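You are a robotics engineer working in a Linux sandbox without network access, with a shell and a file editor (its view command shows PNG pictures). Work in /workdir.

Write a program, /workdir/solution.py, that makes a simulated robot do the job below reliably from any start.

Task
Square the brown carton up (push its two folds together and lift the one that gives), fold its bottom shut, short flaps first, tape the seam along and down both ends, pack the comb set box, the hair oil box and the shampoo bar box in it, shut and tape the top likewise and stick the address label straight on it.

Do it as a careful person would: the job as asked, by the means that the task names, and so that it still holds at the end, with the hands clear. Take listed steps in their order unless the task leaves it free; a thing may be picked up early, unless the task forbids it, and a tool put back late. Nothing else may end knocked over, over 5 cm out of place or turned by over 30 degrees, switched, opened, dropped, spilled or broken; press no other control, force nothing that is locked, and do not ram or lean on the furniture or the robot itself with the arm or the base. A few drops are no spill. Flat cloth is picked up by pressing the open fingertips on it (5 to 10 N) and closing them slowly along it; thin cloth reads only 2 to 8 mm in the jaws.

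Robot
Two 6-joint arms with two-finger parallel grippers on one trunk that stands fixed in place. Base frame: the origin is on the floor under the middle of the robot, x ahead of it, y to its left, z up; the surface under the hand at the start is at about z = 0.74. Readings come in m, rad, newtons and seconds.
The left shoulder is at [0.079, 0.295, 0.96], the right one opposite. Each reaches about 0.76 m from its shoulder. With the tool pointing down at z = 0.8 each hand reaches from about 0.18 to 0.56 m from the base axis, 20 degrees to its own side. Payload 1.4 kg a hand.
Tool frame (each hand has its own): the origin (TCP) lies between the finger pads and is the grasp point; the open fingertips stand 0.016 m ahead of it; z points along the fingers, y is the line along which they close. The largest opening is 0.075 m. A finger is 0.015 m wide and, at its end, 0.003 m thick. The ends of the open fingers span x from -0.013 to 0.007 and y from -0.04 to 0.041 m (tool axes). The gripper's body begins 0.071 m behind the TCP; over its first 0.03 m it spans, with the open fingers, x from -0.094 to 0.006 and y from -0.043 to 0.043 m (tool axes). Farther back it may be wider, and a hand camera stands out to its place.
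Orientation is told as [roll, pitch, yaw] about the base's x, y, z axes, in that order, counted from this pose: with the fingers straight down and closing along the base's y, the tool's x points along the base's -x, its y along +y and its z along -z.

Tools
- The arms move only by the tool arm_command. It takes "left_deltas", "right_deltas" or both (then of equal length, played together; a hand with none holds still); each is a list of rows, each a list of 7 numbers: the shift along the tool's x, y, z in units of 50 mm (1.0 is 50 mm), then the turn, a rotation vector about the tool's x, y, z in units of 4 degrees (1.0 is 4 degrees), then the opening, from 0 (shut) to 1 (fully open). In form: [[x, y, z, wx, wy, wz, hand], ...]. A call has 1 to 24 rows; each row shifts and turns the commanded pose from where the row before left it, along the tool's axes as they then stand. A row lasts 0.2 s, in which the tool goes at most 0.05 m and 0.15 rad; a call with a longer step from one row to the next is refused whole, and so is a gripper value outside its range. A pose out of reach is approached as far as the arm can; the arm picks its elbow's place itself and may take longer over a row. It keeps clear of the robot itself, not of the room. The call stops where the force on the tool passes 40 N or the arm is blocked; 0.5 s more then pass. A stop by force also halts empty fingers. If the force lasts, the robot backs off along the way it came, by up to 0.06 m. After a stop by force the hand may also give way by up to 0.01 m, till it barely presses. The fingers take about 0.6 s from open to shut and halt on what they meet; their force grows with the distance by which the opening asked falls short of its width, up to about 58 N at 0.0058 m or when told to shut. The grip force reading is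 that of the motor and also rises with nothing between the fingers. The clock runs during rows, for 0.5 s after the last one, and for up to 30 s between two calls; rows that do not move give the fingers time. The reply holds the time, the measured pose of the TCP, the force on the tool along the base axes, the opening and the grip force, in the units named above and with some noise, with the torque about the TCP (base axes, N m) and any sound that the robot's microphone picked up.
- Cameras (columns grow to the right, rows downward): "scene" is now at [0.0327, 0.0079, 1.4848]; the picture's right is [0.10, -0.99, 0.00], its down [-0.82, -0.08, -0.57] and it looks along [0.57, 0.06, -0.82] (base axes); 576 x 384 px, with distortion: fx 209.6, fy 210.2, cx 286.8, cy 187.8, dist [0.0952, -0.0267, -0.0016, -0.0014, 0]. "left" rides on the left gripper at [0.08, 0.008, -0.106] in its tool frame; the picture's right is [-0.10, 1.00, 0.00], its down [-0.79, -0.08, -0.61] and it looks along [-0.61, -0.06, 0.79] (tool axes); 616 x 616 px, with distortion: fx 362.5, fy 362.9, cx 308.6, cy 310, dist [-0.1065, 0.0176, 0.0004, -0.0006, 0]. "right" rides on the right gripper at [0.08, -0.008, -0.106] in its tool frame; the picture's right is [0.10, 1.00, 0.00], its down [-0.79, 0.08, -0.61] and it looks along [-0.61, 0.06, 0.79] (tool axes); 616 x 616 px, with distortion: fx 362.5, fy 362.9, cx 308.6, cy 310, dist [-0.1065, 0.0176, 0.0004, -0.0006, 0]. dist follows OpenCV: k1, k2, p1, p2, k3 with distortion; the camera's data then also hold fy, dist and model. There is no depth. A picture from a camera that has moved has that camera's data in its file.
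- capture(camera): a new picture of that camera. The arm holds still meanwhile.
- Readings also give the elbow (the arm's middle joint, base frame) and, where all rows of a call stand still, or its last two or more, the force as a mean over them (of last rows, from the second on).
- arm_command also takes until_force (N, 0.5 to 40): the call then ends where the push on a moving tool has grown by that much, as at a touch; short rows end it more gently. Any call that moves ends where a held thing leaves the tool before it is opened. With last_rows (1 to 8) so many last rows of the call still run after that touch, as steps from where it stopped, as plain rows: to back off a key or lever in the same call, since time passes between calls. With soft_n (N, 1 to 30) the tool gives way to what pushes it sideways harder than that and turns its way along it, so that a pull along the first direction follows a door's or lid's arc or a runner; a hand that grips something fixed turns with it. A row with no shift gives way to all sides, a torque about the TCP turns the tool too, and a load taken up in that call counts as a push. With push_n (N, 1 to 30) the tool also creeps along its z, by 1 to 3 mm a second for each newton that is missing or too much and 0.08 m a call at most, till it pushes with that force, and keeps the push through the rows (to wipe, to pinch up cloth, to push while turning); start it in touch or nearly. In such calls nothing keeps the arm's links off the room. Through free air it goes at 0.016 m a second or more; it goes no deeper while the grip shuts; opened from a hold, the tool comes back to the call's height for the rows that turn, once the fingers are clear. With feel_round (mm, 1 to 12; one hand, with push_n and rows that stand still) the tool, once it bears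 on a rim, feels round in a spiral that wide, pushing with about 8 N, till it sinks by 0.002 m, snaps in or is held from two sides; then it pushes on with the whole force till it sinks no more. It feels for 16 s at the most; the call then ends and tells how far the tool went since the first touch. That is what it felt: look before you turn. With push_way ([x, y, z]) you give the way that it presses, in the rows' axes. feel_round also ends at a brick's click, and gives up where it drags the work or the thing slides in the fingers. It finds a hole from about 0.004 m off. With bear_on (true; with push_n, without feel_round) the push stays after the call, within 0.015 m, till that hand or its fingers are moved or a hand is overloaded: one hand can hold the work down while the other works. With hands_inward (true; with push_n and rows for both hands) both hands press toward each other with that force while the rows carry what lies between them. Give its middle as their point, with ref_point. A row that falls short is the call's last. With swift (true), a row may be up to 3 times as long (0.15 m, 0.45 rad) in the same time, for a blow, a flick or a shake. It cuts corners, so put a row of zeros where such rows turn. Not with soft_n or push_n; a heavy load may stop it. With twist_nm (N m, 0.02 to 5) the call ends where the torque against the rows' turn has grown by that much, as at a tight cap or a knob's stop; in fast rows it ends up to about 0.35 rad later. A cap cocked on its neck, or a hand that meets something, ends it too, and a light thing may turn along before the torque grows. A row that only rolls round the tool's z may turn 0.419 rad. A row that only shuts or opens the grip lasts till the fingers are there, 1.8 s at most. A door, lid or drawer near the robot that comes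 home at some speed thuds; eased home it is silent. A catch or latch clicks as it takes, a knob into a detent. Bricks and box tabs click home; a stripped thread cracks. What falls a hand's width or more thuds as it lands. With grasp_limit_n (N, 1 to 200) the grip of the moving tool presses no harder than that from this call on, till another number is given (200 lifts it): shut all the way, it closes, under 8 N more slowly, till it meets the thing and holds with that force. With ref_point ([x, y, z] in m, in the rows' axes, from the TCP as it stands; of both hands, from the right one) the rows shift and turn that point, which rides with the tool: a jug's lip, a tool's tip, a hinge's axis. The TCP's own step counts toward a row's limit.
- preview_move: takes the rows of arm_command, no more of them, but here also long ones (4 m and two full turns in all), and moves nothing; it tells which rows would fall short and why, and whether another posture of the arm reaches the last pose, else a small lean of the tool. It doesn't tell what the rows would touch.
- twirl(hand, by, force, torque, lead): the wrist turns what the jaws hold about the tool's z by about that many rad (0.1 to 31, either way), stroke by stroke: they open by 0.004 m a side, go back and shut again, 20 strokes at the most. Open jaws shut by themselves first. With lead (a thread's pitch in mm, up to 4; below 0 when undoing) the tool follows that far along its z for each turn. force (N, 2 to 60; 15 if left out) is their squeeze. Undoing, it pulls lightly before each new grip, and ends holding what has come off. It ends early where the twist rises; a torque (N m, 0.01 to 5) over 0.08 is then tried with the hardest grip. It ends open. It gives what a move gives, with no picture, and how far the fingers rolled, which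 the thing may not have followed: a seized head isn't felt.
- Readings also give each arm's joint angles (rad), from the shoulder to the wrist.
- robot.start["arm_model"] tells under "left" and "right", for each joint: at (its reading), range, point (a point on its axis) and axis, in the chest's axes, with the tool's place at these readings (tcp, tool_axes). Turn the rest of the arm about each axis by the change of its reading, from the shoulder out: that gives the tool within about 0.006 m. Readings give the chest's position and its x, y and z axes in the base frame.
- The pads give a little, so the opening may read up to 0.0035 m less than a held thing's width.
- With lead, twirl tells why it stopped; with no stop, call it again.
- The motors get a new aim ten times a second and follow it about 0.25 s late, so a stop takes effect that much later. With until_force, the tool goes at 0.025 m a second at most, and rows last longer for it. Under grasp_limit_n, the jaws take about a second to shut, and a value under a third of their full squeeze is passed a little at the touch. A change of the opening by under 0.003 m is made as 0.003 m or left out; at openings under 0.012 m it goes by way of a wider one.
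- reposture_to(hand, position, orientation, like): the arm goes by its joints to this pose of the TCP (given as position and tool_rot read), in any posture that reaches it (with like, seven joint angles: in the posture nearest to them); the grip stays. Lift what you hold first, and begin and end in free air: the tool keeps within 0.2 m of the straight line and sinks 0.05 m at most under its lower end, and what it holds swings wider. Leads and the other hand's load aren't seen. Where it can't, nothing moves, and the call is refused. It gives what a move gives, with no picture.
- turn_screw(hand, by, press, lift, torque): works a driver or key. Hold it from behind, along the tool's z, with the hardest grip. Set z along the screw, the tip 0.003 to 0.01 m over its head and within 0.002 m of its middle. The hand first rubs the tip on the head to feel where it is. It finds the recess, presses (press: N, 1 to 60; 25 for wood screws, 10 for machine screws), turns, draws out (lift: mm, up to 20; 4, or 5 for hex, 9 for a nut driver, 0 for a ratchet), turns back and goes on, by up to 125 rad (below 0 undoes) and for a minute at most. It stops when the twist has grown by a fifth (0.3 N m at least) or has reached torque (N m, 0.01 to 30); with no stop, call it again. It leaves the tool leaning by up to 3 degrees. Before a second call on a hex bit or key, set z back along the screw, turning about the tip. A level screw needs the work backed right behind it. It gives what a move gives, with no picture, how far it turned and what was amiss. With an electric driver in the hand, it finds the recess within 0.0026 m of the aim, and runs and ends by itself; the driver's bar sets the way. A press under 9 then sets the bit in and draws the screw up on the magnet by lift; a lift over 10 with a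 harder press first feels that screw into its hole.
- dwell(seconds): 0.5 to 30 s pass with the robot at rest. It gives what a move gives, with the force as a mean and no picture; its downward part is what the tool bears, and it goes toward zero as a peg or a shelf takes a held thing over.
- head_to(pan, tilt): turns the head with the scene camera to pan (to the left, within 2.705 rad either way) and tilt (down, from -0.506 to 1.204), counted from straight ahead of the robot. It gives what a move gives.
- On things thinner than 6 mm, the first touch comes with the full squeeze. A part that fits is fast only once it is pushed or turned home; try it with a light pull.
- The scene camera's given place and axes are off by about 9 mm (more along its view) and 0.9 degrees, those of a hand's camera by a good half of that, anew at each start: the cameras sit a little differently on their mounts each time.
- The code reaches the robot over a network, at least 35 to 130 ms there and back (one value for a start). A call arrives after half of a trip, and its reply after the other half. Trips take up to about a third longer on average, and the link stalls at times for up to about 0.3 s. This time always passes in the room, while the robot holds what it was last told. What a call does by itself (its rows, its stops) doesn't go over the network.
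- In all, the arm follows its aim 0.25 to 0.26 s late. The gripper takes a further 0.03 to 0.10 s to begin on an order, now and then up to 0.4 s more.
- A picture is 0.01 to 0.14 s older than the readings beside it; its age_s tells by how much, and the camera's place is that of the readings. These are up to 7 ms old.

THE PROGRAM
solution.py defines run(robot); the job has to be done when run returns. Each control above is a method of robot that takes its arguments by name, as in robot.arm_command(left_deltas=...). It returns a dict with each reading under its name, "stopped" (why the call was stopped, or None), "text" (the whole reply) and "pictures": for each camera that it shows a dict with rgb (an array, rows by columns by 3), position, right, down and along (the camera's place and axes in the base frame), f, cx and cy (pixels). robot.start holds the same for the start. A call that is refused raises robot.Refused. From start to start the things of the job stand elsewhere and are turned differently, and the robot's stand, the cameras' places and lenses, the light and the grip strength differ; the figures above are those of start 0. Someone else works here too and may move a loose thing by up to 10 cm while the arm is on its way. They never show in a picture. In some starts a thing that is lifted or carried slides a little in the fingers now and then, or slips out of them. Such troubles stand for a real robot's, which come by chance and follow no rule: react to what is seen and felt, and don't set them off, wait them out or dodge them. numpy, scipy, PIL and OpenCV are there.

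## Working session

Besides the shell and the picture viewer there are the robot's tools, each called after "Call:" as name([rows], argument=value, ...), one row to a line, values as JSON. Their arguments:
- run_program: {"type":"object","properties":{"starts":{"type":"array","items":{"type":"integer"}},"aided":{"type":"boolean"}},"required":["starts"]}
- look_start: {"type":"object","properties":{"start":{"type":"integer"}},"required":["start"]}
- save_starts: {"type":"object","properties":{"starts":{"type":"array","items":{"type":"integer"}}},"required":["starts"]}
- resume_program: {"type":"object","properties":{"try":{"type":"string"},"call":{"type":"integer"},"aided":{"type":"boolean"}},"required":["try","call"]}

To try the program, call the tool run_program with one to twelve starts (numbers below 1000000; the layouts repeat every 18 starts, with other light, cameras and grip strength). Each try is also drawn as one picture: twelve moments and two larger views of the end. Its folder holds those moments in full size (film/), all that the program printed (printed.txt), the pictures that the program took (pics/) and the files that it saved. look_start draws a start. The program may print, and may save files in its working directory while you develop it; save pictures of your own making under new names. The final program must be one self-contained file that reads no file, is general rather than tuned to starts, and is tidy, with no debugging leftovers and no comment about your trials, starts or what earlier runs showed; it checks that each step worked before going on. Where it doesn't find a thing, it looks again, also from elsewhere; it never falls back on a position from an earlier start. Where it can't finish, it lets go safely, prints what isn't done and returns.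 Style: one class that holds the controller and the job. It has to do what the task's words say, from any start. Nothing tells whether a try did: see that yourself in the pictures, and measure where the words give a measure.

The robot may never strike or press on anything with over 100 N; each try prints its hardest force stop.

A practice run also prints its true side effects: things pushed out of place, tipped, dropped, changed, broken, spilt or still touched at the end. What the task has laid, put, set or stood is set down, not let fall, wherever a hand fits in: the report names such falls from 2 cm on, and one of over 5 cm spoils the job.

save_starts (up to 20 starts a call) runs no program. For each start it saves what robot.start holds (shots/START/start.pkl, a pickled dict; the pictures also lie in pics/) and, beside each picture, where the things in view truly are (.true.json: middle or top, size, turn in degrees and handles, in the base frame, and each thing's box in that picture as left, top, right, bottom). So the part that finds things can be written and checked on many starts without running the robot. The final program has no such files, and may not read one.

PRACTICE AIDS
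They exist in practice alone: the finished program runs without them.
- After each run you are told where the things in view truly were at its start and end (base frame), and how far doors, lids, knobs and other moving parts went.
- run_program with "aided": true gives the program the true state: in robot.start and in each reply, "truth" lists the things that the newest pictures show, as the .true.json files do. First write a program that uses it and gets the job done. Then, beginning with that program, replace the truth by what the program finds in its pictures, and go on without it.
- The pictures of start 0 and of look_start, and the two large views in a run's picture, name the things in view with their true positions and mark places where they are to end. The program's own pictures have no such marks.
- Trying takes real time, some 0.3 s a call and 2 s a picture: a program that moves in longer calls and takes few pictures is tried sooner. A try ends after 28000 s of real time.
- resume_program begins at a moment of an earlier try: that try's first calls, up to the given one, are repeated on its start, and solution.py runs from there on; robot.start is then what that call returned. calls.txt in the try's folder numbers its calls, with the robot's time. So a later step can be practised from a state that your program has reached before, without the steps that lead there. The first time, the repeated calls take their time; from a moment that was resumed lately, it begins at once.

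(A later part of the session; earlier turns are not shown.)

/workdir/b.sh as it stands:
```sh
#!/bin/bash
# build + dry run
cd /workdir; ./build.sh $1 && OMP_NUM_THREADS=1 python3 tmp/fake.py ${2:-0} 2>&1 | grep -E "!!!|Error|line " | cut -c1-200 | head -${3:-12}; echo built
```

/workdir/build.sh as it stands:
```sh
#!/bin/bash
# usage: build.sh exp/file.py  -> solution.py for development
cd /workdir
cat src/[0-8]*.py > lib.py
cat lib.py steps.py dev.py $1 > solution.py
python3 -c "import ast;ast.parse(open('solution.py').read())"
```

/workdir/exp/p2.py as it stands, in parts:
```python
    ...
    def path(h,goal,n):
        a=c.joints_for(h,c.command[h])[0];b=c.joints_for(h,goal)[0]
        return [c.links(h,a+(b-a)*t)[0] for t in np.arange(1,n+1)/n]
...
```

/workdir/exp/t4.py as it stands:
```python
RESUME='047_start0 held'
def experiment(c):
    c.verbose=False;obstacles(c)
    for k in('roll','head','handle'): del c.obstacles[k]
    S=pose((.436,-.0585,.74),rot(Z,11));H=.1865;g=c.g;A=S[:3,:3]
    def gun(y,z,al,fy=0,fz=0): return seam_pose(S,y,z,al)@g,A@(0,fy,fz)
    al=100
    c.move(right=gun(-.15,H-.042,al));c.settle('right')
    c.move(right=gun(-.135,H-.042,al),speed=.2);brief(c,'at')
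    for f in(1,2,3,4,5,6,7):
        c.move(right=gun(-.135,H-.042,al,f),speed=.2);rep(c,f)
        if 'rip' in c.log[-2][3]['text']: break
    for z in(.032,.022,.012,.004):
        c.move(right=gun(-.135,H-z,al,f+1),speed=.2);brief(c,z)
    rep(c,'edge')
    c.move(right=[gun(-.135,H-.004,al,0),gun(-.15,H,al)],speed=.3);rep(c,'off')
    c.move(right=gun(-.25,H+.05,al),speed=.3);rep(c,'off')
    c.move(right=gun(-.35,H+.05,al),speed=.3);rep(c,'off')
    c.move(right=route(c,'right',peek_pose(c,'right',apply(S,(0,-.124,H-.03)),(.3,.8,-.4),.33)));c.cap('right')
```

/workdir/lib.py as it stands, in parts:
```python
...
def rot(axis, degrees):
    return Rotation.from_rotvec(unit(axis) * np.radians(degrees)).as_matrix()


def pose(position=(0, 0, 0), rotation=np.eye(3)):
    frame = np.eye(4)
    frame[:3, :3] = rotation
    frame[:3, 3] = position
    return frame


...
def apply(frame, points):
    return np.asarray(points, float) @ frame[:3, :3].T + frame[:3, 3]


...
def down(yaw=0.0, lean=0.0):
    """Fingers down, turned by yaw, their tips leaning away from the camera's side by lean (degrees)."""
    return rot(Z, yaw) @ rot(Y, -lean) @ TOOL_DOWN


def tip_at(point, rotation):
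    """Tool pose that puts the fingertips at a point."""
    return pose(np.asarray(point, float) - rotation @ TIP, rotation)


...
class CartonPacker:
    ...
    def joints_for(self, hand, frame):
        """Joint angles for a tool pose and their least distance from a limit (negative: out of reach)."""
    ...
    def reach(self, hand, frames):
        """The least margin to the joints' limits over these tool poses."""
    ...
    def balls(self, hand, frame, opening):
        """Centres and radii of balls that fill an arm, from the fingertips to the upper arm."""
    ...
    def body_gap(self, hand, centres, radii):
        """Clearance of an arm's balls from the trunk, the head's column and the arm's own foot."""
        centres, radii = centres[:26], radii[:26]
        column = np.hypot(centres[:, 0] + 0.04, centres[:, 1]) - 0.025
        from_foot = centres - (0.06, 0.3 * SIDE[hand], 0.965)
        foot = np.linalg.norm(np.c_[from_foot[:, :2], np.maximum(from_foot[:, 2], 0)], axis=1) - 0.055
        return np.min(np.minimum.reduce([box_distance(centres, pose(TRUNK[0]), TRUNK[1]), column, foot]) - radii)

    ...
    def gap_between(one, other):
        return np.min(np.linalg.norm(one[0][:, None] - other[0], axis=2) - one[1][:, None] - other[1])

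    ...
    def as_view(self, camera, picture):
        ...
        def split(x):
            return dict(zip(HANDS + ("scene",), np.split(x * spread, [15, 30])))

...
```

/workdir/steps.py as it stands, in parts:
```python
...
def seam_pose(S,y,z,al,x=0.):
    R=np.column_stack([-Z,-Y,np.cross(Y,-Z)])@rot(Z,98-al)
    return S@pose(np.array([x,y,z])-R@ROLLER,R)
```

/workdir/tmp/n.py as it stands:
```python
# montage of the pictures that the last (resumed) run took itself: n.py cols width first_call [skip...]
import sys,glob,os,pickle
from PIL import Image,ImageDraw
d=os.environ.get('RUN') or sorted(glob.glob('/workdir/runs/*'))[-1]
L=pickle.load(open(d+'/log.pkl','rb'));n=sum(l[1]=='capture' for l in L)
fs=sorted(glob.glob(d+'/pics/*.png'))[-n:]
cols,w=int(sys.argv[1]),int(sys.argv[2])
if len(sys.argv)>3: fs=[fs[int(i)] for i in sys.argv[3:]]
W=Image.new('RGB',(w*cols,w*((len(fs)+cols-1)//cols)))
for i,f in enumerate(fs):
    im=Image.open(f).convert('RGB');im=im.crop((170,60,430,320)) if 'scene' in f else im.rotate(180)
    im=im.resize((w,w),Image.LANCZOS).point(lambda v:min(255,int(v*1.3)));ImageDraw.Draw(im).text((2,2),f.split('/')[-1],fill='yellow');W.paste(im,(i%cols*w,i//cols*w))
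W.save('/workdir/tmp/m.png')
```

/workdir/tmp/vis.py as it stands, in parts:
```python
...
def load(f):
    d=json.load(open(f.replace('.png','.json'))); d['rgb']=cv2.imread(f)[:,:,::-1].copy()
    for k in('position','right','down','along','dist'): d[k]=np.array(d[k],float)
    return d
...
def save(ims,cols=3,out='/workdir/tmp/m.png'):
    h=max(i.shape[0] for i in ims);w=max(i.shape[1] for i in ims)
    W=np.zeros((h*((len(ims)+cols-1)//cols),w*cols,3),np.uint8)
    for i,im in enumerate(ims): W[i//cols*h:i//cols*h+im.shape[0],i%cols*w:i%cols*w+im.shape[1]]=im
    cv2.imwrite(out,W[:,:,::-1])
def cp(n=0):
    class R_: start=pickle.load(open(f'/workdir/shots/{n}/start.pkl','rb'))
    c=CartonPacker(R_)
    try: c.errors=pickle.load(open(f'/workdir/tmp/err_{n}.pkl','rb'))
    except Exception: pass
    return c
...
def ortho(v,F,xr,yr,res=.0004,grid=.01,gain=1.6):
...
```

Call:
resume_program(try="047_start0", call=183, aided=true)

```text
start 0: the program ran to its end; ended at 286 s after 21 calls; force stops 0; side effects: post carton back bottom is still touched; post carton front bottom is still touched; post gun is still touched; picture: runs/051_start0/film.png
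truly, at the start (base frame, m): brown carton middle [0.486, -0.035, 0.742], turned -89.0 degrees; comb set box middle [0.358, 0.193, 0.753], turned -91.0 degrees; brown carton inside top [0.441, -0.036, 0.828], turned -89.0 degrees; hair oil box middle [0.429, 0.188, 0.76], turned -95.0 degrees; shampoo bar box middle [0.516, 0.18, 0.756], turned -90.0 degrees; address label middle [0.606, 0.202, 0.815], turned -81.0 degrees; brown carton left bottom flap middle [0.395, -0.002, 0.749], turned to 0.0 degrees (shut 90.0, open 0.0); brown carton front bottom flap middle [0.392, -0.037, 0.742], turned to 0.0 degrees (shut 90.0, open 0.0); brown carton back bottom flap middle [0.396, -0.207, 0.752], turned to 0.0 degrees (shut 90.0, open 0.0); brown carton left wall middle [0.485, 0.0, 0.749], turned to 2.0 degrees (shut 90.0, open 0.0); brown carton back wall middle [0.489, -0.205, 0.752], turned to 178.0 degrees (shut 90.0, open 0.0); label feeder middle [0.632, 0.206, 0.777], turned -81.0 degrees; brown carton left top flap middle [0.575, 0.002, 0.749], turned to 0.0 degrees (shut 90.0, open 0.0); brown carton front top flap middle [0.58, -0.033, 0.742], turned to 0.0 degrees (shut 90.0, open 0.0); brown carton back top flap middle [0.583, -0.203, 0.752], turned to 0.0 degrees (shut 90.0, open 0.0)
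truly, at the end (base frame, m): brown carton middle [0.351, -0.075, 0.876], turned -79.0 degrees; comb set box middle [0.358, 0.193, 0.753], turned -91.0 degrees; brown carton inside top [0.436, -0.058, 0.921], turned -79.0 degrees; hair oil box middle [0.429, 0.188, 0.76], turned -95.0 degrees; shampoo bar box middle [0.516, 0.18, 0.756], turned -90.0 degrees; address label middle [0.606, 0.202, 0.815], turned -81.0 degrees; brown carton left bottom flap middle [0.42, 0.016, 0.917], turned to 97.8 degrees (shut 90.0, open 0.0); brown carton left wall middle [0.414, 0.059, 0.876], turned to 87.8 degrees (shut 90.0, open 0.0); red tape gun middle [0.383, -0.359, 1.011], turned -13.0 degrees; brown carton front bottom flap middle [0.393, -0.066, 0.927], turned to 90.4 degrees (shut 90.0, open 0.0); brown carton back bottom flap middle [0.48, -0.056, 0.927], turned to 89.5 degrees (shut 90.0, open 0.0); brown carton back wall middle [0.523, -0.047, 0.876], turned to 92.2 degrees (shut 90.0, open 0.0); brown carton left top flap middle [0.414, 0.058, 0.787], turned to 1.1 degrees (shut 90.0, open 0.0); brown carton right bottom flap middle [0.454, -0.139, 0.916], turned to 99.5 degrees (shut 90.0, open 0.0); brown carton front top flap middle [0.352, -0.074, 0.783], turned to 0.5 degrees (shut 90.0, open 0.0); brown carton right wall middle [0.46, -0.181, 0.876], turned to 87.8 degrees (shut 90.0, open 0.0)
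truly, parts that move: brown carton left bottom flap turns from 90 (shut) to 0 (open) degrees: 0 at the start, 0 to 97.8 on the way, 97.8 at the end; brown carton front bottom flap turns from 90 (shut) to 0 (open) degrees: 0 at the start, 0 to 90.4 on the way, 90.4 at the end; brown carton back bottom flap turns from 90 (shut) to 0 (open) degrees: 0 at the start, 0 to 89.5 on the way, 89.5 at the end; brown carton left wall turns from 90 (shut) to 0 (open) degrees: 2 at the start, 2 to 87.8 on the way, 87.8 at the end; brown carton back wall turns from 90 (shut) to 0 (open) degrees: 178 at the start, 92.2 to 178 on the way, 92.2 at the end; brown carton left top flap turns from 90 (shut) to 0 (open) degrees: 0 at the start, 0 to 1.1 on the way, 1.1 at the end; brown carton front top flap turns from 90 (shut) to 0 (open) degrees: 0 at the start, 0 to 0.5 on the way, 0.5 at the end; brown carton back top flap turns from 90 (shut) to 0 (open) degrees: 0 at the start, 0 to 0 on the way, 0 at the end
at l [-1. -2. -0.] [  0.4  -0.7 -15. ] r [ 1. -1. -0.] [-1.5 -0.3  1.2]
1 W=87.8 bb=89 fb=90 lb=98 lt=1 rb=100 C=[0.351, -0.075, 0.876] -79.0/90 l [-1. -2. -0.] [  0.4  -0.7 -15. ] r [-1.  0. -1.] [-1.4  0.8  1.2]
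0.032 l [-1. -2. -0.] [  0.4  -0.7 -15. ] r [-1.  1. -1.] [-3.2  1.1  3.2]
0.022 l [-1. -2. -0.] [  0.4  -0.7 -15. ] r [-0.  1. -2.] [-4.5  0.7  4.3]
0.012 l [-1. -2. -0.] [  0.4  -0.8 -15. ] r [-0.  1. -1.] [-3.4  1.1  3.3]
0.004 l [-1. -2. -0.] [  0.4  -0.8 -15. ] r [-1.  1. -2.] [-3.6  1.   3.5]
edge W=87.8 bb=89 fb=90 lb=98 lt=1 rb=100 C=[0.351, -0.075, 0.876] -79.0/90 l [-1. -2. -0.] [  0.4  -0.8 -15. ] r [-1.  1. -2.] [-3.6  1.   3.5]
off W=87.8 bb=89 fb=90 lb=98 lt=1 rb=100 C=[0.351, -0.075, 0.876] -79.0/90 l [-1. -2. -0.] [  0.4  -0.8 -15. ] r [0. 0. 2.] [-1.7 -0.6  1.8]
off W=87.8 bb=89 fb=90 lb=98 lt=1 rb=100 C=[0.351, -0.075, 0.876] -79.0/90 l [-1. -2. -0.] [  0.6  -0.9 -15.2] r [-1. -1. -0.] [-1.  -0.3  0.9]
off W=87.8 bb=89 fb=90 lb=98 lt=1 rb=100 C=[0.351, -0.075, 0.876] -79.0/90 l [-1. -2. -0.] [  0.5  -0.8 -15.1] r [-4.  2. -3.] [-0.6 -0.3  0.6]
```

```bash
cd /workdir && sed -i "s/if 'rip' in c.log/if 'heard: rip' in c.log/" exp/t4.py && ./b.sh exp/t4.py
```

```text
built
```

Call:
resume_program(try="047_start0", call=183, aided=true)

```text
start 0: the program ran to its end; ended at 289 s after 29 calls; force stops 0; side effects: post carton back bottom is still touched; post carton front bottom is still touched; post gun is still touched; picture: runs/052_start0/film.png
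truly, at the start (base frame, m): brown carton middle [0.486, -0.035, 0.742], turned -89.0 degrees; comb set box middle [0.358, 0.193, 0.753], turned -91.0 degrees; brown carton inside top [0.441, -0.036, 0.828], turned -89.0 degrees; hair oil box middle [0.429, 0.188, 0.76], turned -95.0 degrees; shampoo bar box middle [0.516, 0.18, 0.756], turned -90.0 degrees; address label middle [0.606, 0.202, 0.815], turned -81.0 degrees; brown carton left bottom flap middle [0.395, -0.002, 0.749], turned to 0.0 degrees (shut 90.0, open 0.0); brown carton front bottom flap middle [0.392, -0.037, 0.742], turned to 0.0 degrees (shut 90.0, open 0.0); brown carton back bottom flap middle [0.396, -0.207, 0.752], turned to 0.0 degrees (shut 90.0, open 0.0); brown carton left wall middle [0.485, 0.0, 0.749], turned to 2.0 degrees (shut 90.0, open 0.0); brown carton back wall middle [0.489, -0.205, 0.752], turned to 178.0 degrees (shut 90.0, open 0.0); label feeder middle [0.632, 0.206, 0.777], turned -81.0 degrees; brown carton left top flap middle [0.575, 0.002, 0.749], turned to 0.0 degrees (shut 90.0, open 0.0); brown carton front top flap middle [0.58, -0.033, 0.742], turned to 0.0 degrees (shut 90.0, open 0.0); brown carton back top flap middle [0.583, -0.203, 0.752], turned to 0.0 degrees (shut 90.0, open 0.0)
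truly, at the end (base frame, m): brown carton middle [0.351, -0.074, 0.876], turned -79.0 degrees; comb set box middle [0.358, 0.193, 0.753], turned -91.0 degrees; brown carton inside top [0.436, -0.058, 0.921], turned -79.0 degrees; hair oil box middle [0.429, 0.188, 0.76], turned -95.0 degrees; shampoo bar box middle [0.516, 0.18, 0.756], turned -90.0 degrees; address label middle [0.606, 0.202, 0.815], turned -81.0 degrees; brown carton left bottom flap middle [0.42, 0.016, 0.917], turned to 97.8 degrees (shut 90.0, open 0.0); brown carton left wall middle [0.414, 0.059, 0.876], turned to 87.7 degrees (shut 90.0, open 0.0); red tape gun middle [0.384, -0.358, 1.011], turned -13.0 degrees; brown carton front bottom flap middle [0.394, -0.066, 0.927], turned to 90.4 degrees (shut 90.0, open 0.0); brown carton back bottom flap middle [0.48, -0.056, 0.927], turned to 90.0 degrees (shut 90.0, open 0.0); brown carton back wall middle [0.523, -0.047, 0.876], turned to 92.3 degrees (shut 90.0, open 0.0); brown carton left top flap middle [0.414, 0.058, 0.787], turned to 1.1 degrees (shut 90.0, open 0.0); brown carton right bottom flap middle [0.454, -0.138, 0.916], turned to 99.5 degrees (shut 90.0, open 0.0); brown carton front top flap middle [0.352, -0.074, 0.783], turned to 0.5 degrees (shut 90.0, open 0.0); brown carton right wall middle [0.461, -0.18, 0.876], turned to 87.7 degrees (shut 90.0, open 0.0)
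truly, parts that move: brown carton left bottom flap turns from 90 (shut) to 0 (open) degrees: 0 at the start, 0 to 97.8 on the way, 97.8 at the end; brown carton front bottom flap turns from 90 (shut) to 0 (open) degrees: 0 at the start, 0 to 90.4 on the way, 90.4 at the end; brown carton back bottom flap turns from 90 (shut) to 0 (open) degrees: 0 at the start, 0 to 90 on the way, 90 at the end; brown carton left wall turns from 90 (shut) to 0 (open) degrees: 2 at the start, 2 to 87.8 on the way, 87.7 at the end; brown carton back wall turns from 90 (shut) to 0 (open) degrees: 178 at the start, 92.2 to 178 on the way, 92.3 at the end; brown carton left top flap turns from 90 (shut) to 0 (open) degrees: 0 at the start, 0 to 1.1 on the way, 1.1 at the end; brown carton front top flap turns from 90 (shut) to 0 (open) degrees: 0 at the start, 0 to 0.5 on the way, 0.5 at the end; brown carton back top flap turns from 90 (shut) to 0 (open) degrees: 0 at the start, 0 to 0 on the way, 0 at the end
at l [-1. -2. -0.] [  0.4  -0.7 -15. ] r [ 1. -1. -0.] [-1.7 -0.3  1.3]
1 W=87.8 bb=89 fb=90 lb=98 lt=1 rb=100 C=[0.351, -0.075, 0.876] -79.0/90 l [-1. -2. -0.] [  0.4  -0.7 -15. ] r [-1.  0. -1.] [-1.7  0.7  1.7]
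2 W=87.8 bb=89 fb=90 lb=98 lt=1 rb=100 C=[0.351, -0.075, 0.876] -79.0/90 l [-1. -2. -0.] [  0.4  -0.7 -15. ] r [-3.  1. -1.] [-1.2  1.8  1.1]
3 W=87.8 bb=89 fb=90 lb=98 lt=1 rb=100 C=[0.351, -0.075, 0.876] -79.0/90 l [-1. -2. -0.] [  0.4  -0.7 -15. ] r [-3.  1. -1.] [-1.3  2.8  1. ]
4 W=87.8 bb=89 fb=90 lb=98 lt=1 rb=100 C=[0.351, -0.075, 0.876] -79.0/90 l [-1. -2. -0.] [  0.4  -0.7 -15. ] r [-3.  2. -1.] [-1.7  3.6  1. ]
   #197 heard: rip
5 W=87.8 bb=89 fb=90 lb=98 lt=1 rb=100 C=[0.351, -0.075, 0.876] -79.0/90 l [-1. -2. -0.] [  0.4  -0.7 -15. ] r [-3.  3. -1.] [-2.   4.5  1.3]
0.032 l [-2. -3.  1.] [  0.7  -0.7 -15.5] r [-4.  8. -1.] [-3.8  4.2  3.4]
   #200 heard: rip
0.022 l [-2. -3.  1.] [  0.7  -0.7 -15.5] r [-5.  9. -2.] [-4.1  4.   3.9]
0.012 l [-2. -3.  1.] [  0.7  -0.7 -15.5] r [-4. 10. -3.] [-4.2  3.9  4.2]
   #202 heard: rip
0.004 l [-2. -3.  1.] [  0.7  -0.7 -15.5] r [-5. 10. -2.] [-4.6  3.7  4.4]
edge W=87.7 bb=89 fb=90 lb=98 lt=1 rb=100 C=[0.35, -0.069, 0.881] -79.0/90 l [-2. -3.  1.] [  0.7  -0.7 -15.5] r [-5. 10. -2.] [-4.6  3.7  4.4]
off W=87.7 bb=90 fb=90 lb=98 lt=1 rb=100 C=[0.351, -0.074, 0.876] -79.0/90 l [-4. -2. -1.] [  0.8  -0.8 -15.4] r [1. 1. 3.] [-2.8 -0.9  3.1]
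   #206 heard: snap
off W=87.7 bb=90 fb=90 lb=98 lt=1 rb=100 C=[0.351, -0.074, 0.876] -79.0/90 l [-4. -2. -1.] [  0.8  -0.8 -15.4] r [-0.  0. -1.] [-1.4 -0.5  1.2]
off W=87.7 bb=90 fb=90 lb=98 lt=1 rb=100 C=[0.351, -0.074, 0.876] -79.0/90 l [-4. -2. -1.] [  0.8  -0.8 -15.4] r [-1. -1.  0.] [-0.5 -0.1  0.9]
```

```bash
cd /workdir && python3 tmp/n.py 3 616 -1 -3 -4
```

```text
(no output)
```

View /workdir/tmp/m.png

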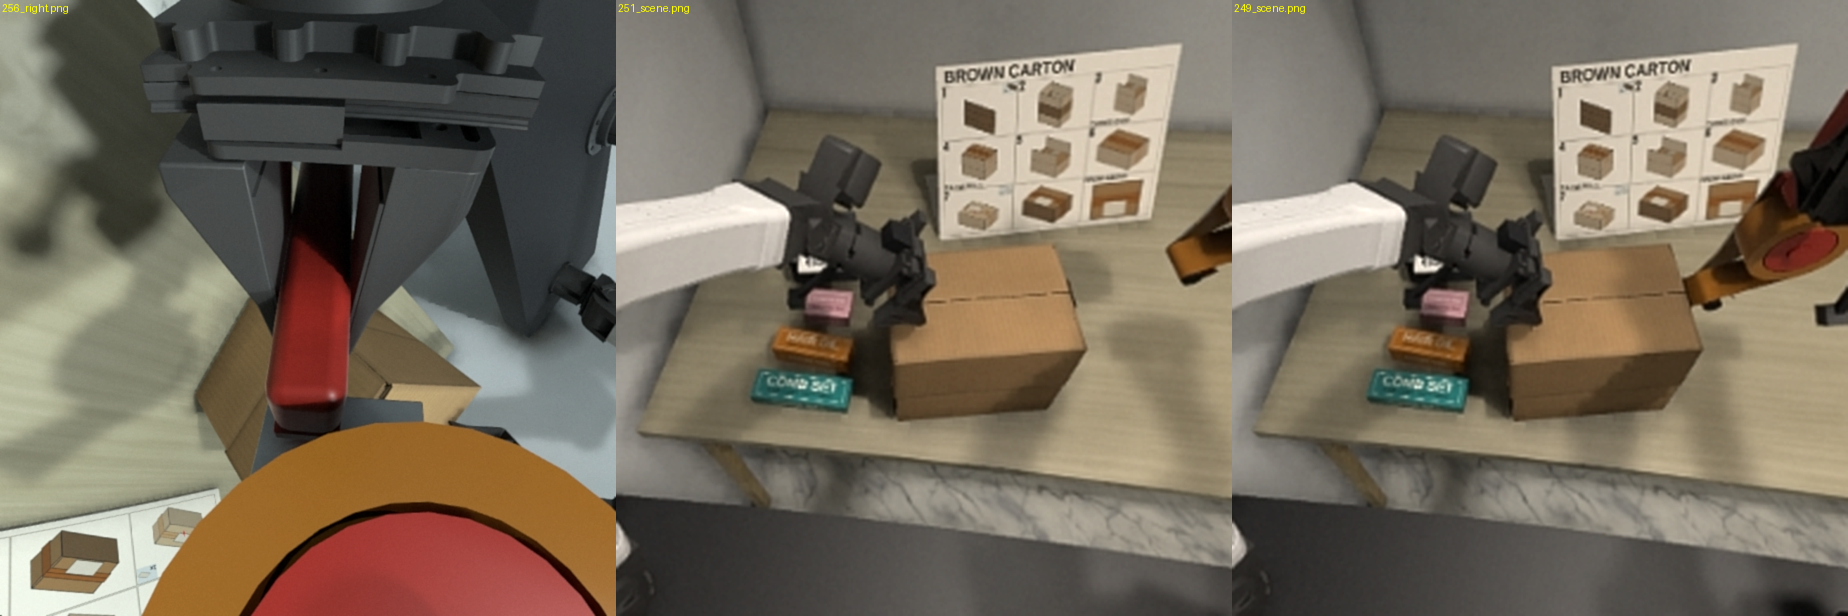

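```bash
cd /workdir
cat tmp/r3.py | head -30
cat > tmp/r4.py <<'EOF'
import sys,pickle;sys.path.insert(0,'/workdir')
from lib import *
exec(open('/workdir/dev.py').read());exec(open('/workdir/steps.py').read())
class R: start=pickle.load(open('/workdir/shots/0/start.pkl','rb'))
c=CartonPacker(R)
GUN=np.array([(.142,-.053,z,.016) for z in(.012,.042)]+[(.125,-.03,z,.018) for z in (.012,.042)]+[(.038+.036*np.cos(a),.008+.036*np.sin(a),.027,.03) for a in np.arange(6)*np.pi/3]+[(x,-.018,.029,.018) for x in(-.05,-.08,-.11,-.14)])
g=pose((-.06,-.018,.022),down(180,-5))
def rb(G):
    b=c.balls('right',G@g,.02);return np.vstack([b[0],apply(G,GUN[:,:3])]),np.r_[b[1],GUN[:,3]]
def evalS(S,H):
    st=[(-.135,H-.055,100),(-.135,H+.01,95),(-.1,H+.012,85),(-.04,H+.012,72),(.03,H+.012,60),(.11,H+.012,45),(.135,H,40),(.135,H-.055,38),(.16,H-.055,55)]
    Gs=[seam_pose(S,*s) for s in st]
    m=c.reach('right',[G@g for G in Gs]);B=[rb(G) for G in Gs]
    sway=max(abs(c.joints_for('right',G@g)[0][4]-np.pi/2) for G in Gs)
    bg=min(c.body_gap('right',*c.balls('right',G@g,.02)) for G in Gs)
    out=[]
    for name,pt,op,sel in(('A',(0,.06),.06,B[:4]),('B',(.06,0),.0,B[3:])):
        best=(-9,)
        for t in(0,15,30,45,55):
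          for az in range(-30,211,30) if t else [0]:
            for roll in ([-90,90] if name=='A' else range(-180,180,45)):
                if name=='A' and t and az not in(60,90,120): continue
                Rm=rot((-np.sin(np.radians(az)),np.cos(np.radians(az)),0),t)@down(roll,0)
                T=S@tip_at((*pt,H),Rm);mm=c.reach('left',[T])
                if mm<.05: continue
                L=c.balls('left',T,op)
                if (L[0][:,2]-L[1])[[2,4,7,*range(16,25)]].min()<.74+H+.002: continue
                gap=min(c.gap_between((L[0][[i for i in range(len(L[1])) if i not in(0,1,8,9)]],L[1][[i for i in range(len(L[1])) if i not in(0,1,8,9)]]),b) for b in sel)
                sc=min(gap,mm/5,c.body_gap('left',*L))
                if sc>best[0]: best=(round(sc,3),round(gap,3),round(mm,2),t,az,roll)
        out.append(best)
    return round(m,2),round(np.degrees(sway)),round(bg,3),out
if __name__=='__main__':
  for yaw in(10,35,50,65,80):
    for x,y in((.42,-.12),(.42,-.05),(.42,.02),(.47,-.05),(.36,-.05)):
        print(yaw,x,y,evalS(pose((x,y,.74),rot(Z,yaw)),.1865))
EOF
OMP_NUM_THREADS=1 python3 tmp/r4.py | sed 's/np.float64//g'
```

```text
import sys,pickle; sys.path.insert(0,'/workdir')
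from lib import *
class R: start=pickle.load(open('/workdir/shots/0/start.pkl','rb'))
c=CartonPacker(R)
ROLLER=np.array([.142,-.053,.029])
def gp(S,y,z,al):
    R=np.column_stack([-Z,-Y,np.cross(Y,-Z)])@rot(Z,98-al)
    return S@pose(np.array([0,y,z])-R@ROLLER,R)
def sc(h,F):
    q,m=c.joints_for(h,F)
    return min(m,5*(c.body_gap(h,*c.balls(h,F,.021))-.01),(1.25-abs(q[4]-np.pi/2)))
res=[]
for h in HANDS:
 for rev in(0,180):
  for L in((-30,0,25) if rev else (0,25,48)):
   g=pose((-.06,-.018,.024),down(rev,L))
   best=[]
   for yaw in range(-30,100,15):
    for x in(.38,.42,.46,.5):
     for y in(-.18,-.12,-.06,0):
      S=pose((x,y,.74),rot(Z,yaw));m=9
      for H in(.186,.104):
       for yy,z,al in((-.135,H-.05,90),(-.12,H+.012,85),(0,H+.012,62),(.12,H+.012,45),(.135,H-.05,40),(.14,H-.05,65)):
        m=min(m,sc(h,gp(S,yy,z,al)@g))
        if m<-.05: break
      best.append((round(m,2),yaw,x,y))
   best.sort(reverse=True);print(h,rev,L,best[:5],'| yaw0',[b for b in best if b[1]==0][:3],[b for b in best if b[1:]==(0,.42,-.06)])
10 0.42 -0.12 ((0.36), 67, (0.126), [((0.04), (0.04), (1.05), 45, 90, -90), ((-0.05), (-0.05), (1.05), 45, 150, 0)])
10 0.42 -0.05 ((0.33), 69, (0.126), [((0.04), (0.04), (0.97), 45, 90, -90), ((-0.039), (-0.039), (0.62), 45, 150, -135)])
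10 0.42 0.02 ((-1.75), 71, (0.126), [((0.041), (0.055), (0.21), 45, 60, 90), ((-0.037), (-0.037), (1.05), 55, 150, -90)])
10 0.47 -0.05 ((-0.05), 65, (0.149), [((0.04), (0.04), (0.93), 45, 90, -90), ((-0.041), (-0.041), (1.18), 55, 150, -90)])
10 0.36 -0.05 ((0.22), 75, (0.092), [((0.04), (0.04), (1.02), 45, 90, -90), ((-0.039), (-0.039), (0.72), 55, 120, -135)])
35 0.42 -0.12 ((0.6), 54, (0.062), [((0.026), (0.026), (1.26), 45, 90, -90), ((-0.009), (-0.009), (0.79), 55, 60, -45)])
35 0.42 -0.05 ((0.58), 55, (0.08), [((0.03), (0.03), (1.05), 45, 90, -90), ((-0.014), (-0.014), (0.85), 45, 90, 0)])
35 0.42 0.02 ((0.57), 55, (0.087), [((0.037), (0.037), (0.9), 45, 90, -90), ((-0.03), (-0.03), (0.87), 55, 120, -135)])
35 0.47 -0.05 ((0.7), 48, (0.111), [((0.033), (0.033), (1.23), 45, 90, -90), ((-0.025), (-0.025), (0.89), 45, 90, 0)])
35 0.36 -0.05 ((0.45), 62, (0.038), [((0.026), (0.026), (0.87), 45, 90, -90), ((-0.01), (-0.01), (0.79), 45, 90, 0)])
50 0.42 -0.12 ((0.48), 58, (0.038), [((0.018), (0.018), (1.21), 45, 60, -90), ((0.04), (0.04), (0.59), 55, 30, -90)])
50 0.42 -0.05 ((0.58), 48, (0.034), [((0.021), (0.021), (1.03), 45, 90, -90), ((0.026), (0.026), (0.4), 45, 30, -45)])
50 0.42 0.02 ((0.7), 45, (0.042), [((0.024), (0.024), (0.85), 45, 90, -90), ((-0.008), (-0.008), (0.74), 45, 90, 0)])
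50 0.47 -0.05 ((0.58), 48, (0.072), [((0.022), (0.022), (1.19), 45, 90, -90), ((0.004), (0.004), (0.92), 45, 60, -90)])
50 0.36 -0.05 ((0.59), 54, (-0.012), [((0.018), (0.018), (0.93), 45, 60, -90), ((0.04), (0.04), (0.62), 55, 30, -90)])
65 0.42 -0.12 ((0.13), 69, (0.035), [((0.018), (0.018), (1.27), 45, 60, -90), ((0.04), (0.04), (0.79), 55, 30, -90)])
65 0.42 -0.05 ((0.37), 61, (0.036), [((0.018), (0.018), (1.05), 45, 60, -90), ((0.04), (0.04), (0.71), 55, 30, -90)])
65 0.42 0.02 ((0.54), 52, (0.026), [((0.018), (0.018), (0.89), 45, 60, -90), ((0.04), (0.04), (0.63), 55, 30, -90)])
65 0.47 -0.05 ((0.38), 61, (0.082), [((0.018), (0.018), (1.23), 45, 60, -90), ((0.04), (0.04), (0.69), 55, 30, -90)])
65 0.36 -0.05 ((0.42), 60, (-0.016), [((0.018), (0.018), (0.87), 45, 60, -90), ((0.044), (0.044), (0.27), 55, 0, -90)])
80 0.42 -0.12 ((-0.04), 79, (-0.025), [((0.029), (0.029), (0.91), 45, 90, -90), ((0.044), (0.044), (0.63), 55, 0, -90)])
80 0.42 -0.05 ((0.05), 72, (0.012), [((0.025), (0.025), (0.99), 45, 90, -90), ((0.044), (0.044), (0.59), 55, 0, -90)])
80 0.42 0.02 ((0.27), 65, (0.035), [((0.02), (0.02), (1.0), 45, 90, -90), ((0.044), (0.044), (0.42), 55, 0, -90)])
80 0.47 -0.05 ((-0.16), 73, (0.017), [((0.02), (0.02), (1.04), 45, 90, -90), ((0.044), (0.044), (0.36), 55, 0, -90)])
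80 0.36 -0.05 ((0.09), 71, (-0.009), [((0.033), (0.033), (0.91), 45, 90, -90), ((0.044), (0.044), (0.61), 55, 0, -90)])
```

```bash
cd /workdir && cat > tmp/r5.py <<'EOF'
exec(open('/workdir/tmp/r4.py').read().split("def evalS")[0])
keep=[i for i in range(34) if i not in(0,1,8,9)]
def holders(S,H):
    out=[]
    for pt in((.06,0),(.06,-.06)):
      for t in(20,35,50):
        for az in(-30,0,30,60,90):
          for roll in range(-135,136,45):
            Rm=rot((-np.sin(np.radians(az)),np.cos(np.radians(az)),0),t)@down(roll,0)
            T=S@tip_at((*pt,H),Rm);mm=c.reach('left',[T])
            if mm<.15: continue
            L=c.balls('left',T,0.)
            if (L[0][:,2]-L[1])[[2,4,7,*range(16,25)]].min()<.74+H+.002: continue
            out.append(((L[0][keep],L[1][keep]),round(mm,2),(pt[1],t,az,roll)))
    return out
def ev(S,H):
    Hs=holders(S,H);res=[]
    for ae in(10,20,30,40):
        st=[(-.135,H-.055,90),(-.135,H+.01,88),(-.1,H+.012,80),(-.04,H+.012,65),(.03,H+.012,(55+ae)/2),(.11,H+.012,ae+4),(.135,H,ae),(.135,H-.055,ae)]
        Gs=[seam_pose(S,*s) for s in st]
        m=c.reach('right',[G@g for G in Gs])
        if m<.05: continue
        bg=min(c.body_gap('right',*c.balls('right',G@g,.02)) for G in Gs)
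        B=[rb(G) for G in Gs[3:]];B=np.vstack([b[0] for b in B]),np.concatenate([b[1] for b in B])
        gp=[c.gap_between(h[0],B) for h in Hs];i=int(np.argmax(gp))
        res.append((round(min(gp[i],bg,m/4),3),ae,round(m,2),round(bg,3),round(gp[i],3),Hs[i][1:]))
    return max(res) if res else None
for yaw in(15,25,35,45):
    for x,y in((.44,-.16),(.44,-.09),(.38,-.16),(.38,-.09),(.38,-.02)):
        print(yaw,x,y,*[ev(pose((x,y,.74),rot(Z,yaw)),H) for H in(.1865,.1035)])
EOF
OMP_NUM_THREADS=1 python3 tmp/r5.py | sed 's/np.float64//g; s/[()]//g'
python3 - <<'EOF'
import glob,json,numpy as np
for n in range(18):
    T={t['name']:t for f in glob.glob(f'/workdir/shots/{n}/pics/*.true.json') for t in json.load(open(f))['things']}
    b=T['brown carton'];g=T.get('red tape gun',{})
    print(n,b['centre'][:2],b['yaw']+90,'gun',g.get('centre'),g.get('yaw'),'lab',T.get('address label',{}).get('centre'))
EOF
```

```text
15 0.44 -0.16 -0.039, 10, 0.4, 0.012, -0.039, 0.89, 0, 50, 90, 0 -0.022, 20, 0.42, -0.022, -0.022, 1.0, 0, 50, 90, 0
15 0.44 -0.09 -0.035, 10, 0.37, 0.012, -0.035, 0.68, 0, 35, 90, -135 -0.03, 10, 0.37, -0.03, -0.014, 0.83, 0, 35, 90, -90
15 0.38 -0.16 -0.018, 10, 0.28, 0.011, -0.018, 1.09, 0, 50, 90, -45 -0.017, 40, 0.26, 0.032, -0.017, 0.94, 0, 50, 90, 0
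15 0.38 -0.09 -0.039, 40, 0.32, 0.096, -0.039, 1.01, 0, 50, 90, -45 -0.036, 20, 0.26, -0.024, -0.036, 0.97, 0, 50, 90, 0
15 0.38 -0.02 -0.044, 40, 0.3, 0.096, -0.044, 0.73, 0, 50, 90, -135 -0.042, 30, 0.28, 0.021, -0.042, 0.68, 0, 35, 90, -135
25 0.44 -0.16 -0.018, 10, 0.31, 0.011, -0.018, 1.06, 0, 50, 90, -45 -0.01, 30, 0.31, 0.018, -0.01, 0.75, 0, 50, 60, -135
25 0.44 -0.09 -0.021, 10, 0.46, 0.011, -0.021, 0.94, 0, 50, 90, 0 -0.013, 30, 0.5, 0.018, -0.013, 0.77, 0, 50, 60, -135
25 0.38 -0.16 0.001, 10, 0.3, 0.008, 0.001, 0.86, 0, 50, 60, -135 0.003, 40, 0.37, 0.009, 0.003, 0.84, 0, 50, 60, -90
25 0.38 -0.09 -0.011, 10, 0.34, 0.008, -0.011, 0.8, 0, 50, 60, -135 -0.008, 30, 0.36, -0.008, -0.008, 1.14, 0, 35, 90, -90
25 0.38 -0.02 -0.027, 10, 0.34, 0.008, -0.027, 0.73, 0, 50, 60, -90 -0.024, 30, 0.37, -0.008, -0.024, 0.74, 0, 50, 60, -135
35 0.44 -0.16 0.008, 10, 0.12, 0.008, 0.017, 0.38, 0, 50, 60, -90 0.016, 30, 0.12, 0.016, 0.021, 0.91, 0, 50, 60, -90
35 0.44 -0.09 -0.001, 10, 0.33, 0.008, -0.001, 0.87, 0, 50, 60, -135 0.01, 40, 0.41, 0.038, 0.01, 0.84, 0, 50, 60, -90
35 0.38 -0.16 0.014, 40, 0.5, 0.041, 0.014, 0.95, 0, 50, 60, -90 0.003, 40, 0.25, 0.003, 0.021, 0.95, 0, 50, 60, -90
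35 0.38 -0.09 0.002, 10, 0.34, 0.007, 0.002, 0.88, 0, 50, 60, -90 0.003, 40, 0.42, 0.003, 0.014, 0.88, 0, 50, 60, -90
35 0.38 -0.02 -0.022, 10, 0.43, 0.007, -0.022, 1.07, 0, 50, 90, -45 -0.014, 30, 0.47, -0.014, -0.014, 0.9, 0, 35, 90, 0
45 0.44 -0.16 0.022, 20, 0.12, 0.038, 0.022, 1.03, 0, 50, 60, -90 0.019, 40, 0.08, 0.023, 0.025, 0.27, -0.06, 50, 60, -90
45 0.44 -0.09 0.015, 20, 0.29, 0.033, 0.015, 0.95, 0, 50, 60, -90 0.021, 40, 0.25, 0.023, 0.021, 0.95, 0, 50, 60, -90
45 0.38 -0.16 0.018, 40, 0.45, 0.018, 0.044, 0.42, 0, 50, 30, -45 0.003, 40, 0.1, 0.003, 0.044, 0.72, 0, 50, 30, -45
45 0.38 -0.09 0.018, 40, 0.6, 0.018, 0.039, 0.52, 0, 50, 30, -45 0.003, 40, 0.27, 0.003, 0.037, 0.69, 0, 50, 30, -45
45 0.38 -0.02 0.005, 10, 0.36, 0.007, 0.005, 0.9, 0, 50, 60, -90 -0.006, 40, 0.44, 0.003, -0.006, 0.9, 0, 50, 60, -90
0 [0.486, -0.035] 1.0 gun None None lab [0.606, 0.202, 0.815]
1 [0.38, 0.006] 3.0 gun [0.443, -0.355, 0.769] 2.0 lab [0.554, 0.223, 0.815]
2 [0.424, -0.039] 12.0 gun [0.463, -0.389, 0.769] 5.0 lab [0.595, 0.255, 0.815]Traceback (most recent call last):
  File "<stdin>", line 4, in <module>
KeyError: 'brown carton'
```

```bash
cd /workdir && cat tmp/vis.py; python3 - <<'EOF'
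import glob,json,numpy as np
for n in range(18):
    T={t['name']:t for f in glob.glob(f'/workdir/shots/{n}/pics/*.true.json') for t in json.load(open(f))['things']}
    k=[k for k in T if k.endswith('carton') or 'carton' in k and len(k.split())==2]
    b=T.get('brown carton');g=T.get('red tape gun',{})
    print(n,b and (b['centre'][:2],b['yaw']+90),'gun',g.get('centre'),g.get('yaw'),'lab',T.get('address label',{}).get('centre'), [] if b else [(k,v['centre']) for k,v in T.items() if 'wall' in k or 'front' in k])
EOF
```

```text
import sys,json,pickle,numpy as np,cv2
sys.path.insert(0,'/workdir')
from lib import *
from scipy.optimize import least_squares
np.set_printoptions(precision=4, suppress=True, linewidth=200)
def load(f):
    d=json.load(open(f.replace('.png','.json'))); d['rgb']=cv2.imread(f)[:,:,::-1].copy()
    for k in('position','right','down','along','dist'): d[k]=np.array(d[k],float)
    return d
def camT(d):
    R=np.column_stack([d['right'],d['down'],d['along']]); u,_,v=np.linalg.svd(R); return pose(d['position'],u@v)
def Kof(d): return np.array([[d['f'],0,d['cx']],[0,d['fy'],d['cy']],[0,0,1.]])
def proj(d,P,T=None):
    Q=apply(inverse(camT(d) if T is None else T),np.atleast_2d(P))
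    uv=cv2.projectPoints(Q,np.zeros(3),np.zeros(3),Kof(d),d['dist'])[0][:,0]
    uv[(Q[:,2]<.01)|(np.hypot(Q[:,0],Q[:,1])>1.9*Q[:,2])]=np.nan
    return uv
def boxedges(T,s):
    s=np.array(s)/2; E=[]
    for ax in range(3):
        for a in(-1,1):
            for b in(-1,1):
                p=np.zeros(3);p[(ax+1)%3]=a;p[(ax+2)%3]=b;q=p.copy();p[ax]=-1;q[ax]=1
                E.append(apply(T,[p*s,q*s]))
    return E
def draw(im,d,E,col=(0,255,0),T=None,k=1):
    for a,b in E:
        uv=(proj(d,np.linspace(a,b,12),T)+.5)*k-.5
        for p,q in zip(uv[:-1],uv[1:]):
            if np.isfinite(p).all() and np.isfinite(q).all(): cv2.line(im,tuple((p*16).astype(int)),tuple((q*16).astype(int)),col,1,cv2.LINE_AA,4)
def truth0(n):
    import glob;T={}
    for f in glob.glob(f'/workdir/shots/{n}/pics/*.true.json'):
        for t in json.load(open(f))['things']: T[t['name']]=t
    return T
def save(ims,cols=3,out='/workdir/tmp/m.png'):
    h=max(i.shape[0] for i in ims);w=max(i.shape[1] for i in ims)
    W=np.zeros((h*((len(ims)+cols-1)//cols),w*cols,3),np.uint8)
    for i,im in enumerate(ims): W[i//cols*h:i//cols*h+im.shape[0],i%cols*w:i%cols*w+im.shape[1]]=im
    cv2.imwrite(out,W[:,:,::-1])
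def cp(n=0):
    class R_: start=pickle.load(open(f'/workdir/shots/{n}/start.pkl','rb'))
    c=CartonPacker(R_)
    try: c.errors=pickle.load(open(f'/workdir/tmp/err_{n}.pkl','rb'))
    except Exception: pass
    return c
def getview(c,run,i):
    import glob
    f=glob.glob(f'/workdir/runs/{run}/pics/{i:03d}_*.png')[0]
    return c.as_view(f.split('_')[-1][:-4],load(f))
def ortho(v,F,xr,yr,res=.0004,grid=.01,gain=1.6):
    xs=np.arange(xr[1],xr[0],-res);ys=np.arange(yr[1],yr[0],-res)
    P=apply(F,np.stack(np.broadcast_arrays(xs[:,None],ys[None],0*xs[:,None]),-1))
    uv=np.nan_to_num(CartonPacker.project(v,P),nan=-9).astype(np.float32)
    im=np.clip(cv2.remap(v['rgb'],uv[...,0],uv[...,1],cv2.INTER_CUBIC)*gain,0,255).astype(np.uint8)
    for x in np.arange(np.ceil(xr[0]/grid),xr[1]/grid)*grid:
        for y in np.arange(np.ceil(yr[0]/grid),yr[1]/grid)*grid:
            i,j=int(round((xr[1]-x)/res)),int(round((yr[1]-y)/res)); big=abs(x/.05-round(x/.05))<1e-3 and abs(y/.05-round(y/.05))<1e-3
            cv2.circle(im,(j,i),2 if big else 0,(0,255,255),-1)
            if big: cv2.putText(im,f'{x*100:.0f},{y*100:.0f}',(j+3,i-3),0,.4,(0,255,255))
    return im
def tri(views,pix):
    A=np.zeros((3,3));b=np.zeros(3);L=[]
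    for v,p in zip(views,pix):
        d=v['frame'][:3,:3]@CartonPacker.sight_lines(v,p)[0];M=np.eye(3)-np.outer(d,d);A+=M;b+=M@v['frame'][:3,3];L.append((M,v['frame'][:3,3]))
    P=np.linalg.solve(A,b);return P,np.array([np.linalg.norm(M@(P-o)) for M,o in L])*1e3
0 ([0.486, -0.035], 1.0) gun None None lab [0.606, 0.202, 0.815] []
1 ([0.38, 0.006], 3.0) gun [0.443, -0.355, 0.769] 2.0 lab [0.554, 0.223, 0.815] []
2 ([0.424, -0.039], 12.0) gun [0.463, -0.389, 0.769] 5.0 lab [0.595, 0.255, 0.815] []
3 None gun None None lab [0.599, 0.205, 0.815] [('brown carton front bottom flap', [0.41, -0.02, 0.742]), ('brown carton back wall', [0.459, -0.207, 0.752]), ('brown carton left wall', [0.509, -0.008, 0.749]), ('brown carton front top flap', [0.592, -0.065, 0.742])]
4 ([0.445, 0.288], 57.0) gun None None lab [0.364, 0.571, 0.815] []
5 ([0.456, -0.07], -8.0) gun None None lab [0.56, 0.176, 0.815] []
6 ([0.488, 0.012], 8.0) gun None None lab [0.661, 0.266, 0.815] []
7 ([0.488, -0.05], -5.0) gun [0.524, -0.425, 0.769] -6.0 lab [0.649, 0.185, 0.815] []
8 ([0.366, 0.101], 4.0) gun [0.388, -0.332, 0.769] -16.0 lab [0.506, 0.295, 0.815] []
9 ([0.423, -0.051], 5.0) gun [0.446, -0.415, 0.769] 14.0 lab [0.563, 0.205, 0.815] []
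10 ([0.337, -0.001], -5.0) gun [0.386, -0.396, 0.769] 28.0 lab [0.501, 0.229, 0.815] []
11 ([0.366, -0.064], -10.0) gun [0.378, -0.432, 0.769] 7.0 lab [0.511, 0.208, 0.815] []
12 ([0.49, 0.0], -9.0) gun [0.462, -0.372, 0.769] 9.0 lab [0.607, 0.243, 0.815] []
13 ([0.305, -0.059], -1.0) gun [0.331, -0.431, 0.769] -1.0 lab [0.46, 0.175, 0.815] []
14 None gun None None lab [0.614, 0.204, 0.815] [('brown carton front bottom flap', [0.4, -0.033, 0.742]), ('brown carton back wall', [0.427, -0.225, 0.752]), ('brown carton left wall', [0.501, -0.033, 0.749]), ('brown carton front top flap', [0.576, -0.1, 0.742])]
15 ([0.347, 0.016], 10.0) gun [0.382, -0.348, 0.769] -3.0 lab [0.51, 0.25, 0.815] []
16 ([0.432, -0.041], 8.0) gun [0.447, -0.447, 0.769] -11.0 lab [0.563, 0.178, 0.815] []
17 ([0.388, -0.263], -32.0) gun [0.113, -0.566, 0.769] -34.0 lab [0.675, -0.161, 0.815] []
```

```bash
cd /workdir && cat > tmp/o2.py <<'EOF'
from vis import *
import glob
ims=[]
for n in(13,10,8,15,4,17,12,11):
    c=cp(n);v=c.as_view('scene',load(glob.glob(f'/workdir/shots/{n}/pics/*scene.png')[0]))
    im=ortho(v,pose((0,0,.74)),(0,.95),(-.7,.7),res=.003,grid=5,gain=1.2)
    for x in np.arange(0,.95,.1):
        for y in np.arange(-.6,.7,.1): cv2.circle(im,(int((.7-y)/.003),int((.95-x)/.003)),1+(abs(y)<.01 or abs(x-.4)<.01),(0,255,255),-1)
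    cv2.putText(im,str(n),(5,20),0,.6,(255,255,0));ims.append(im)
save(ims,4)
EOF
cd tmp && python3 o2.py
```

```text
(no output)
```

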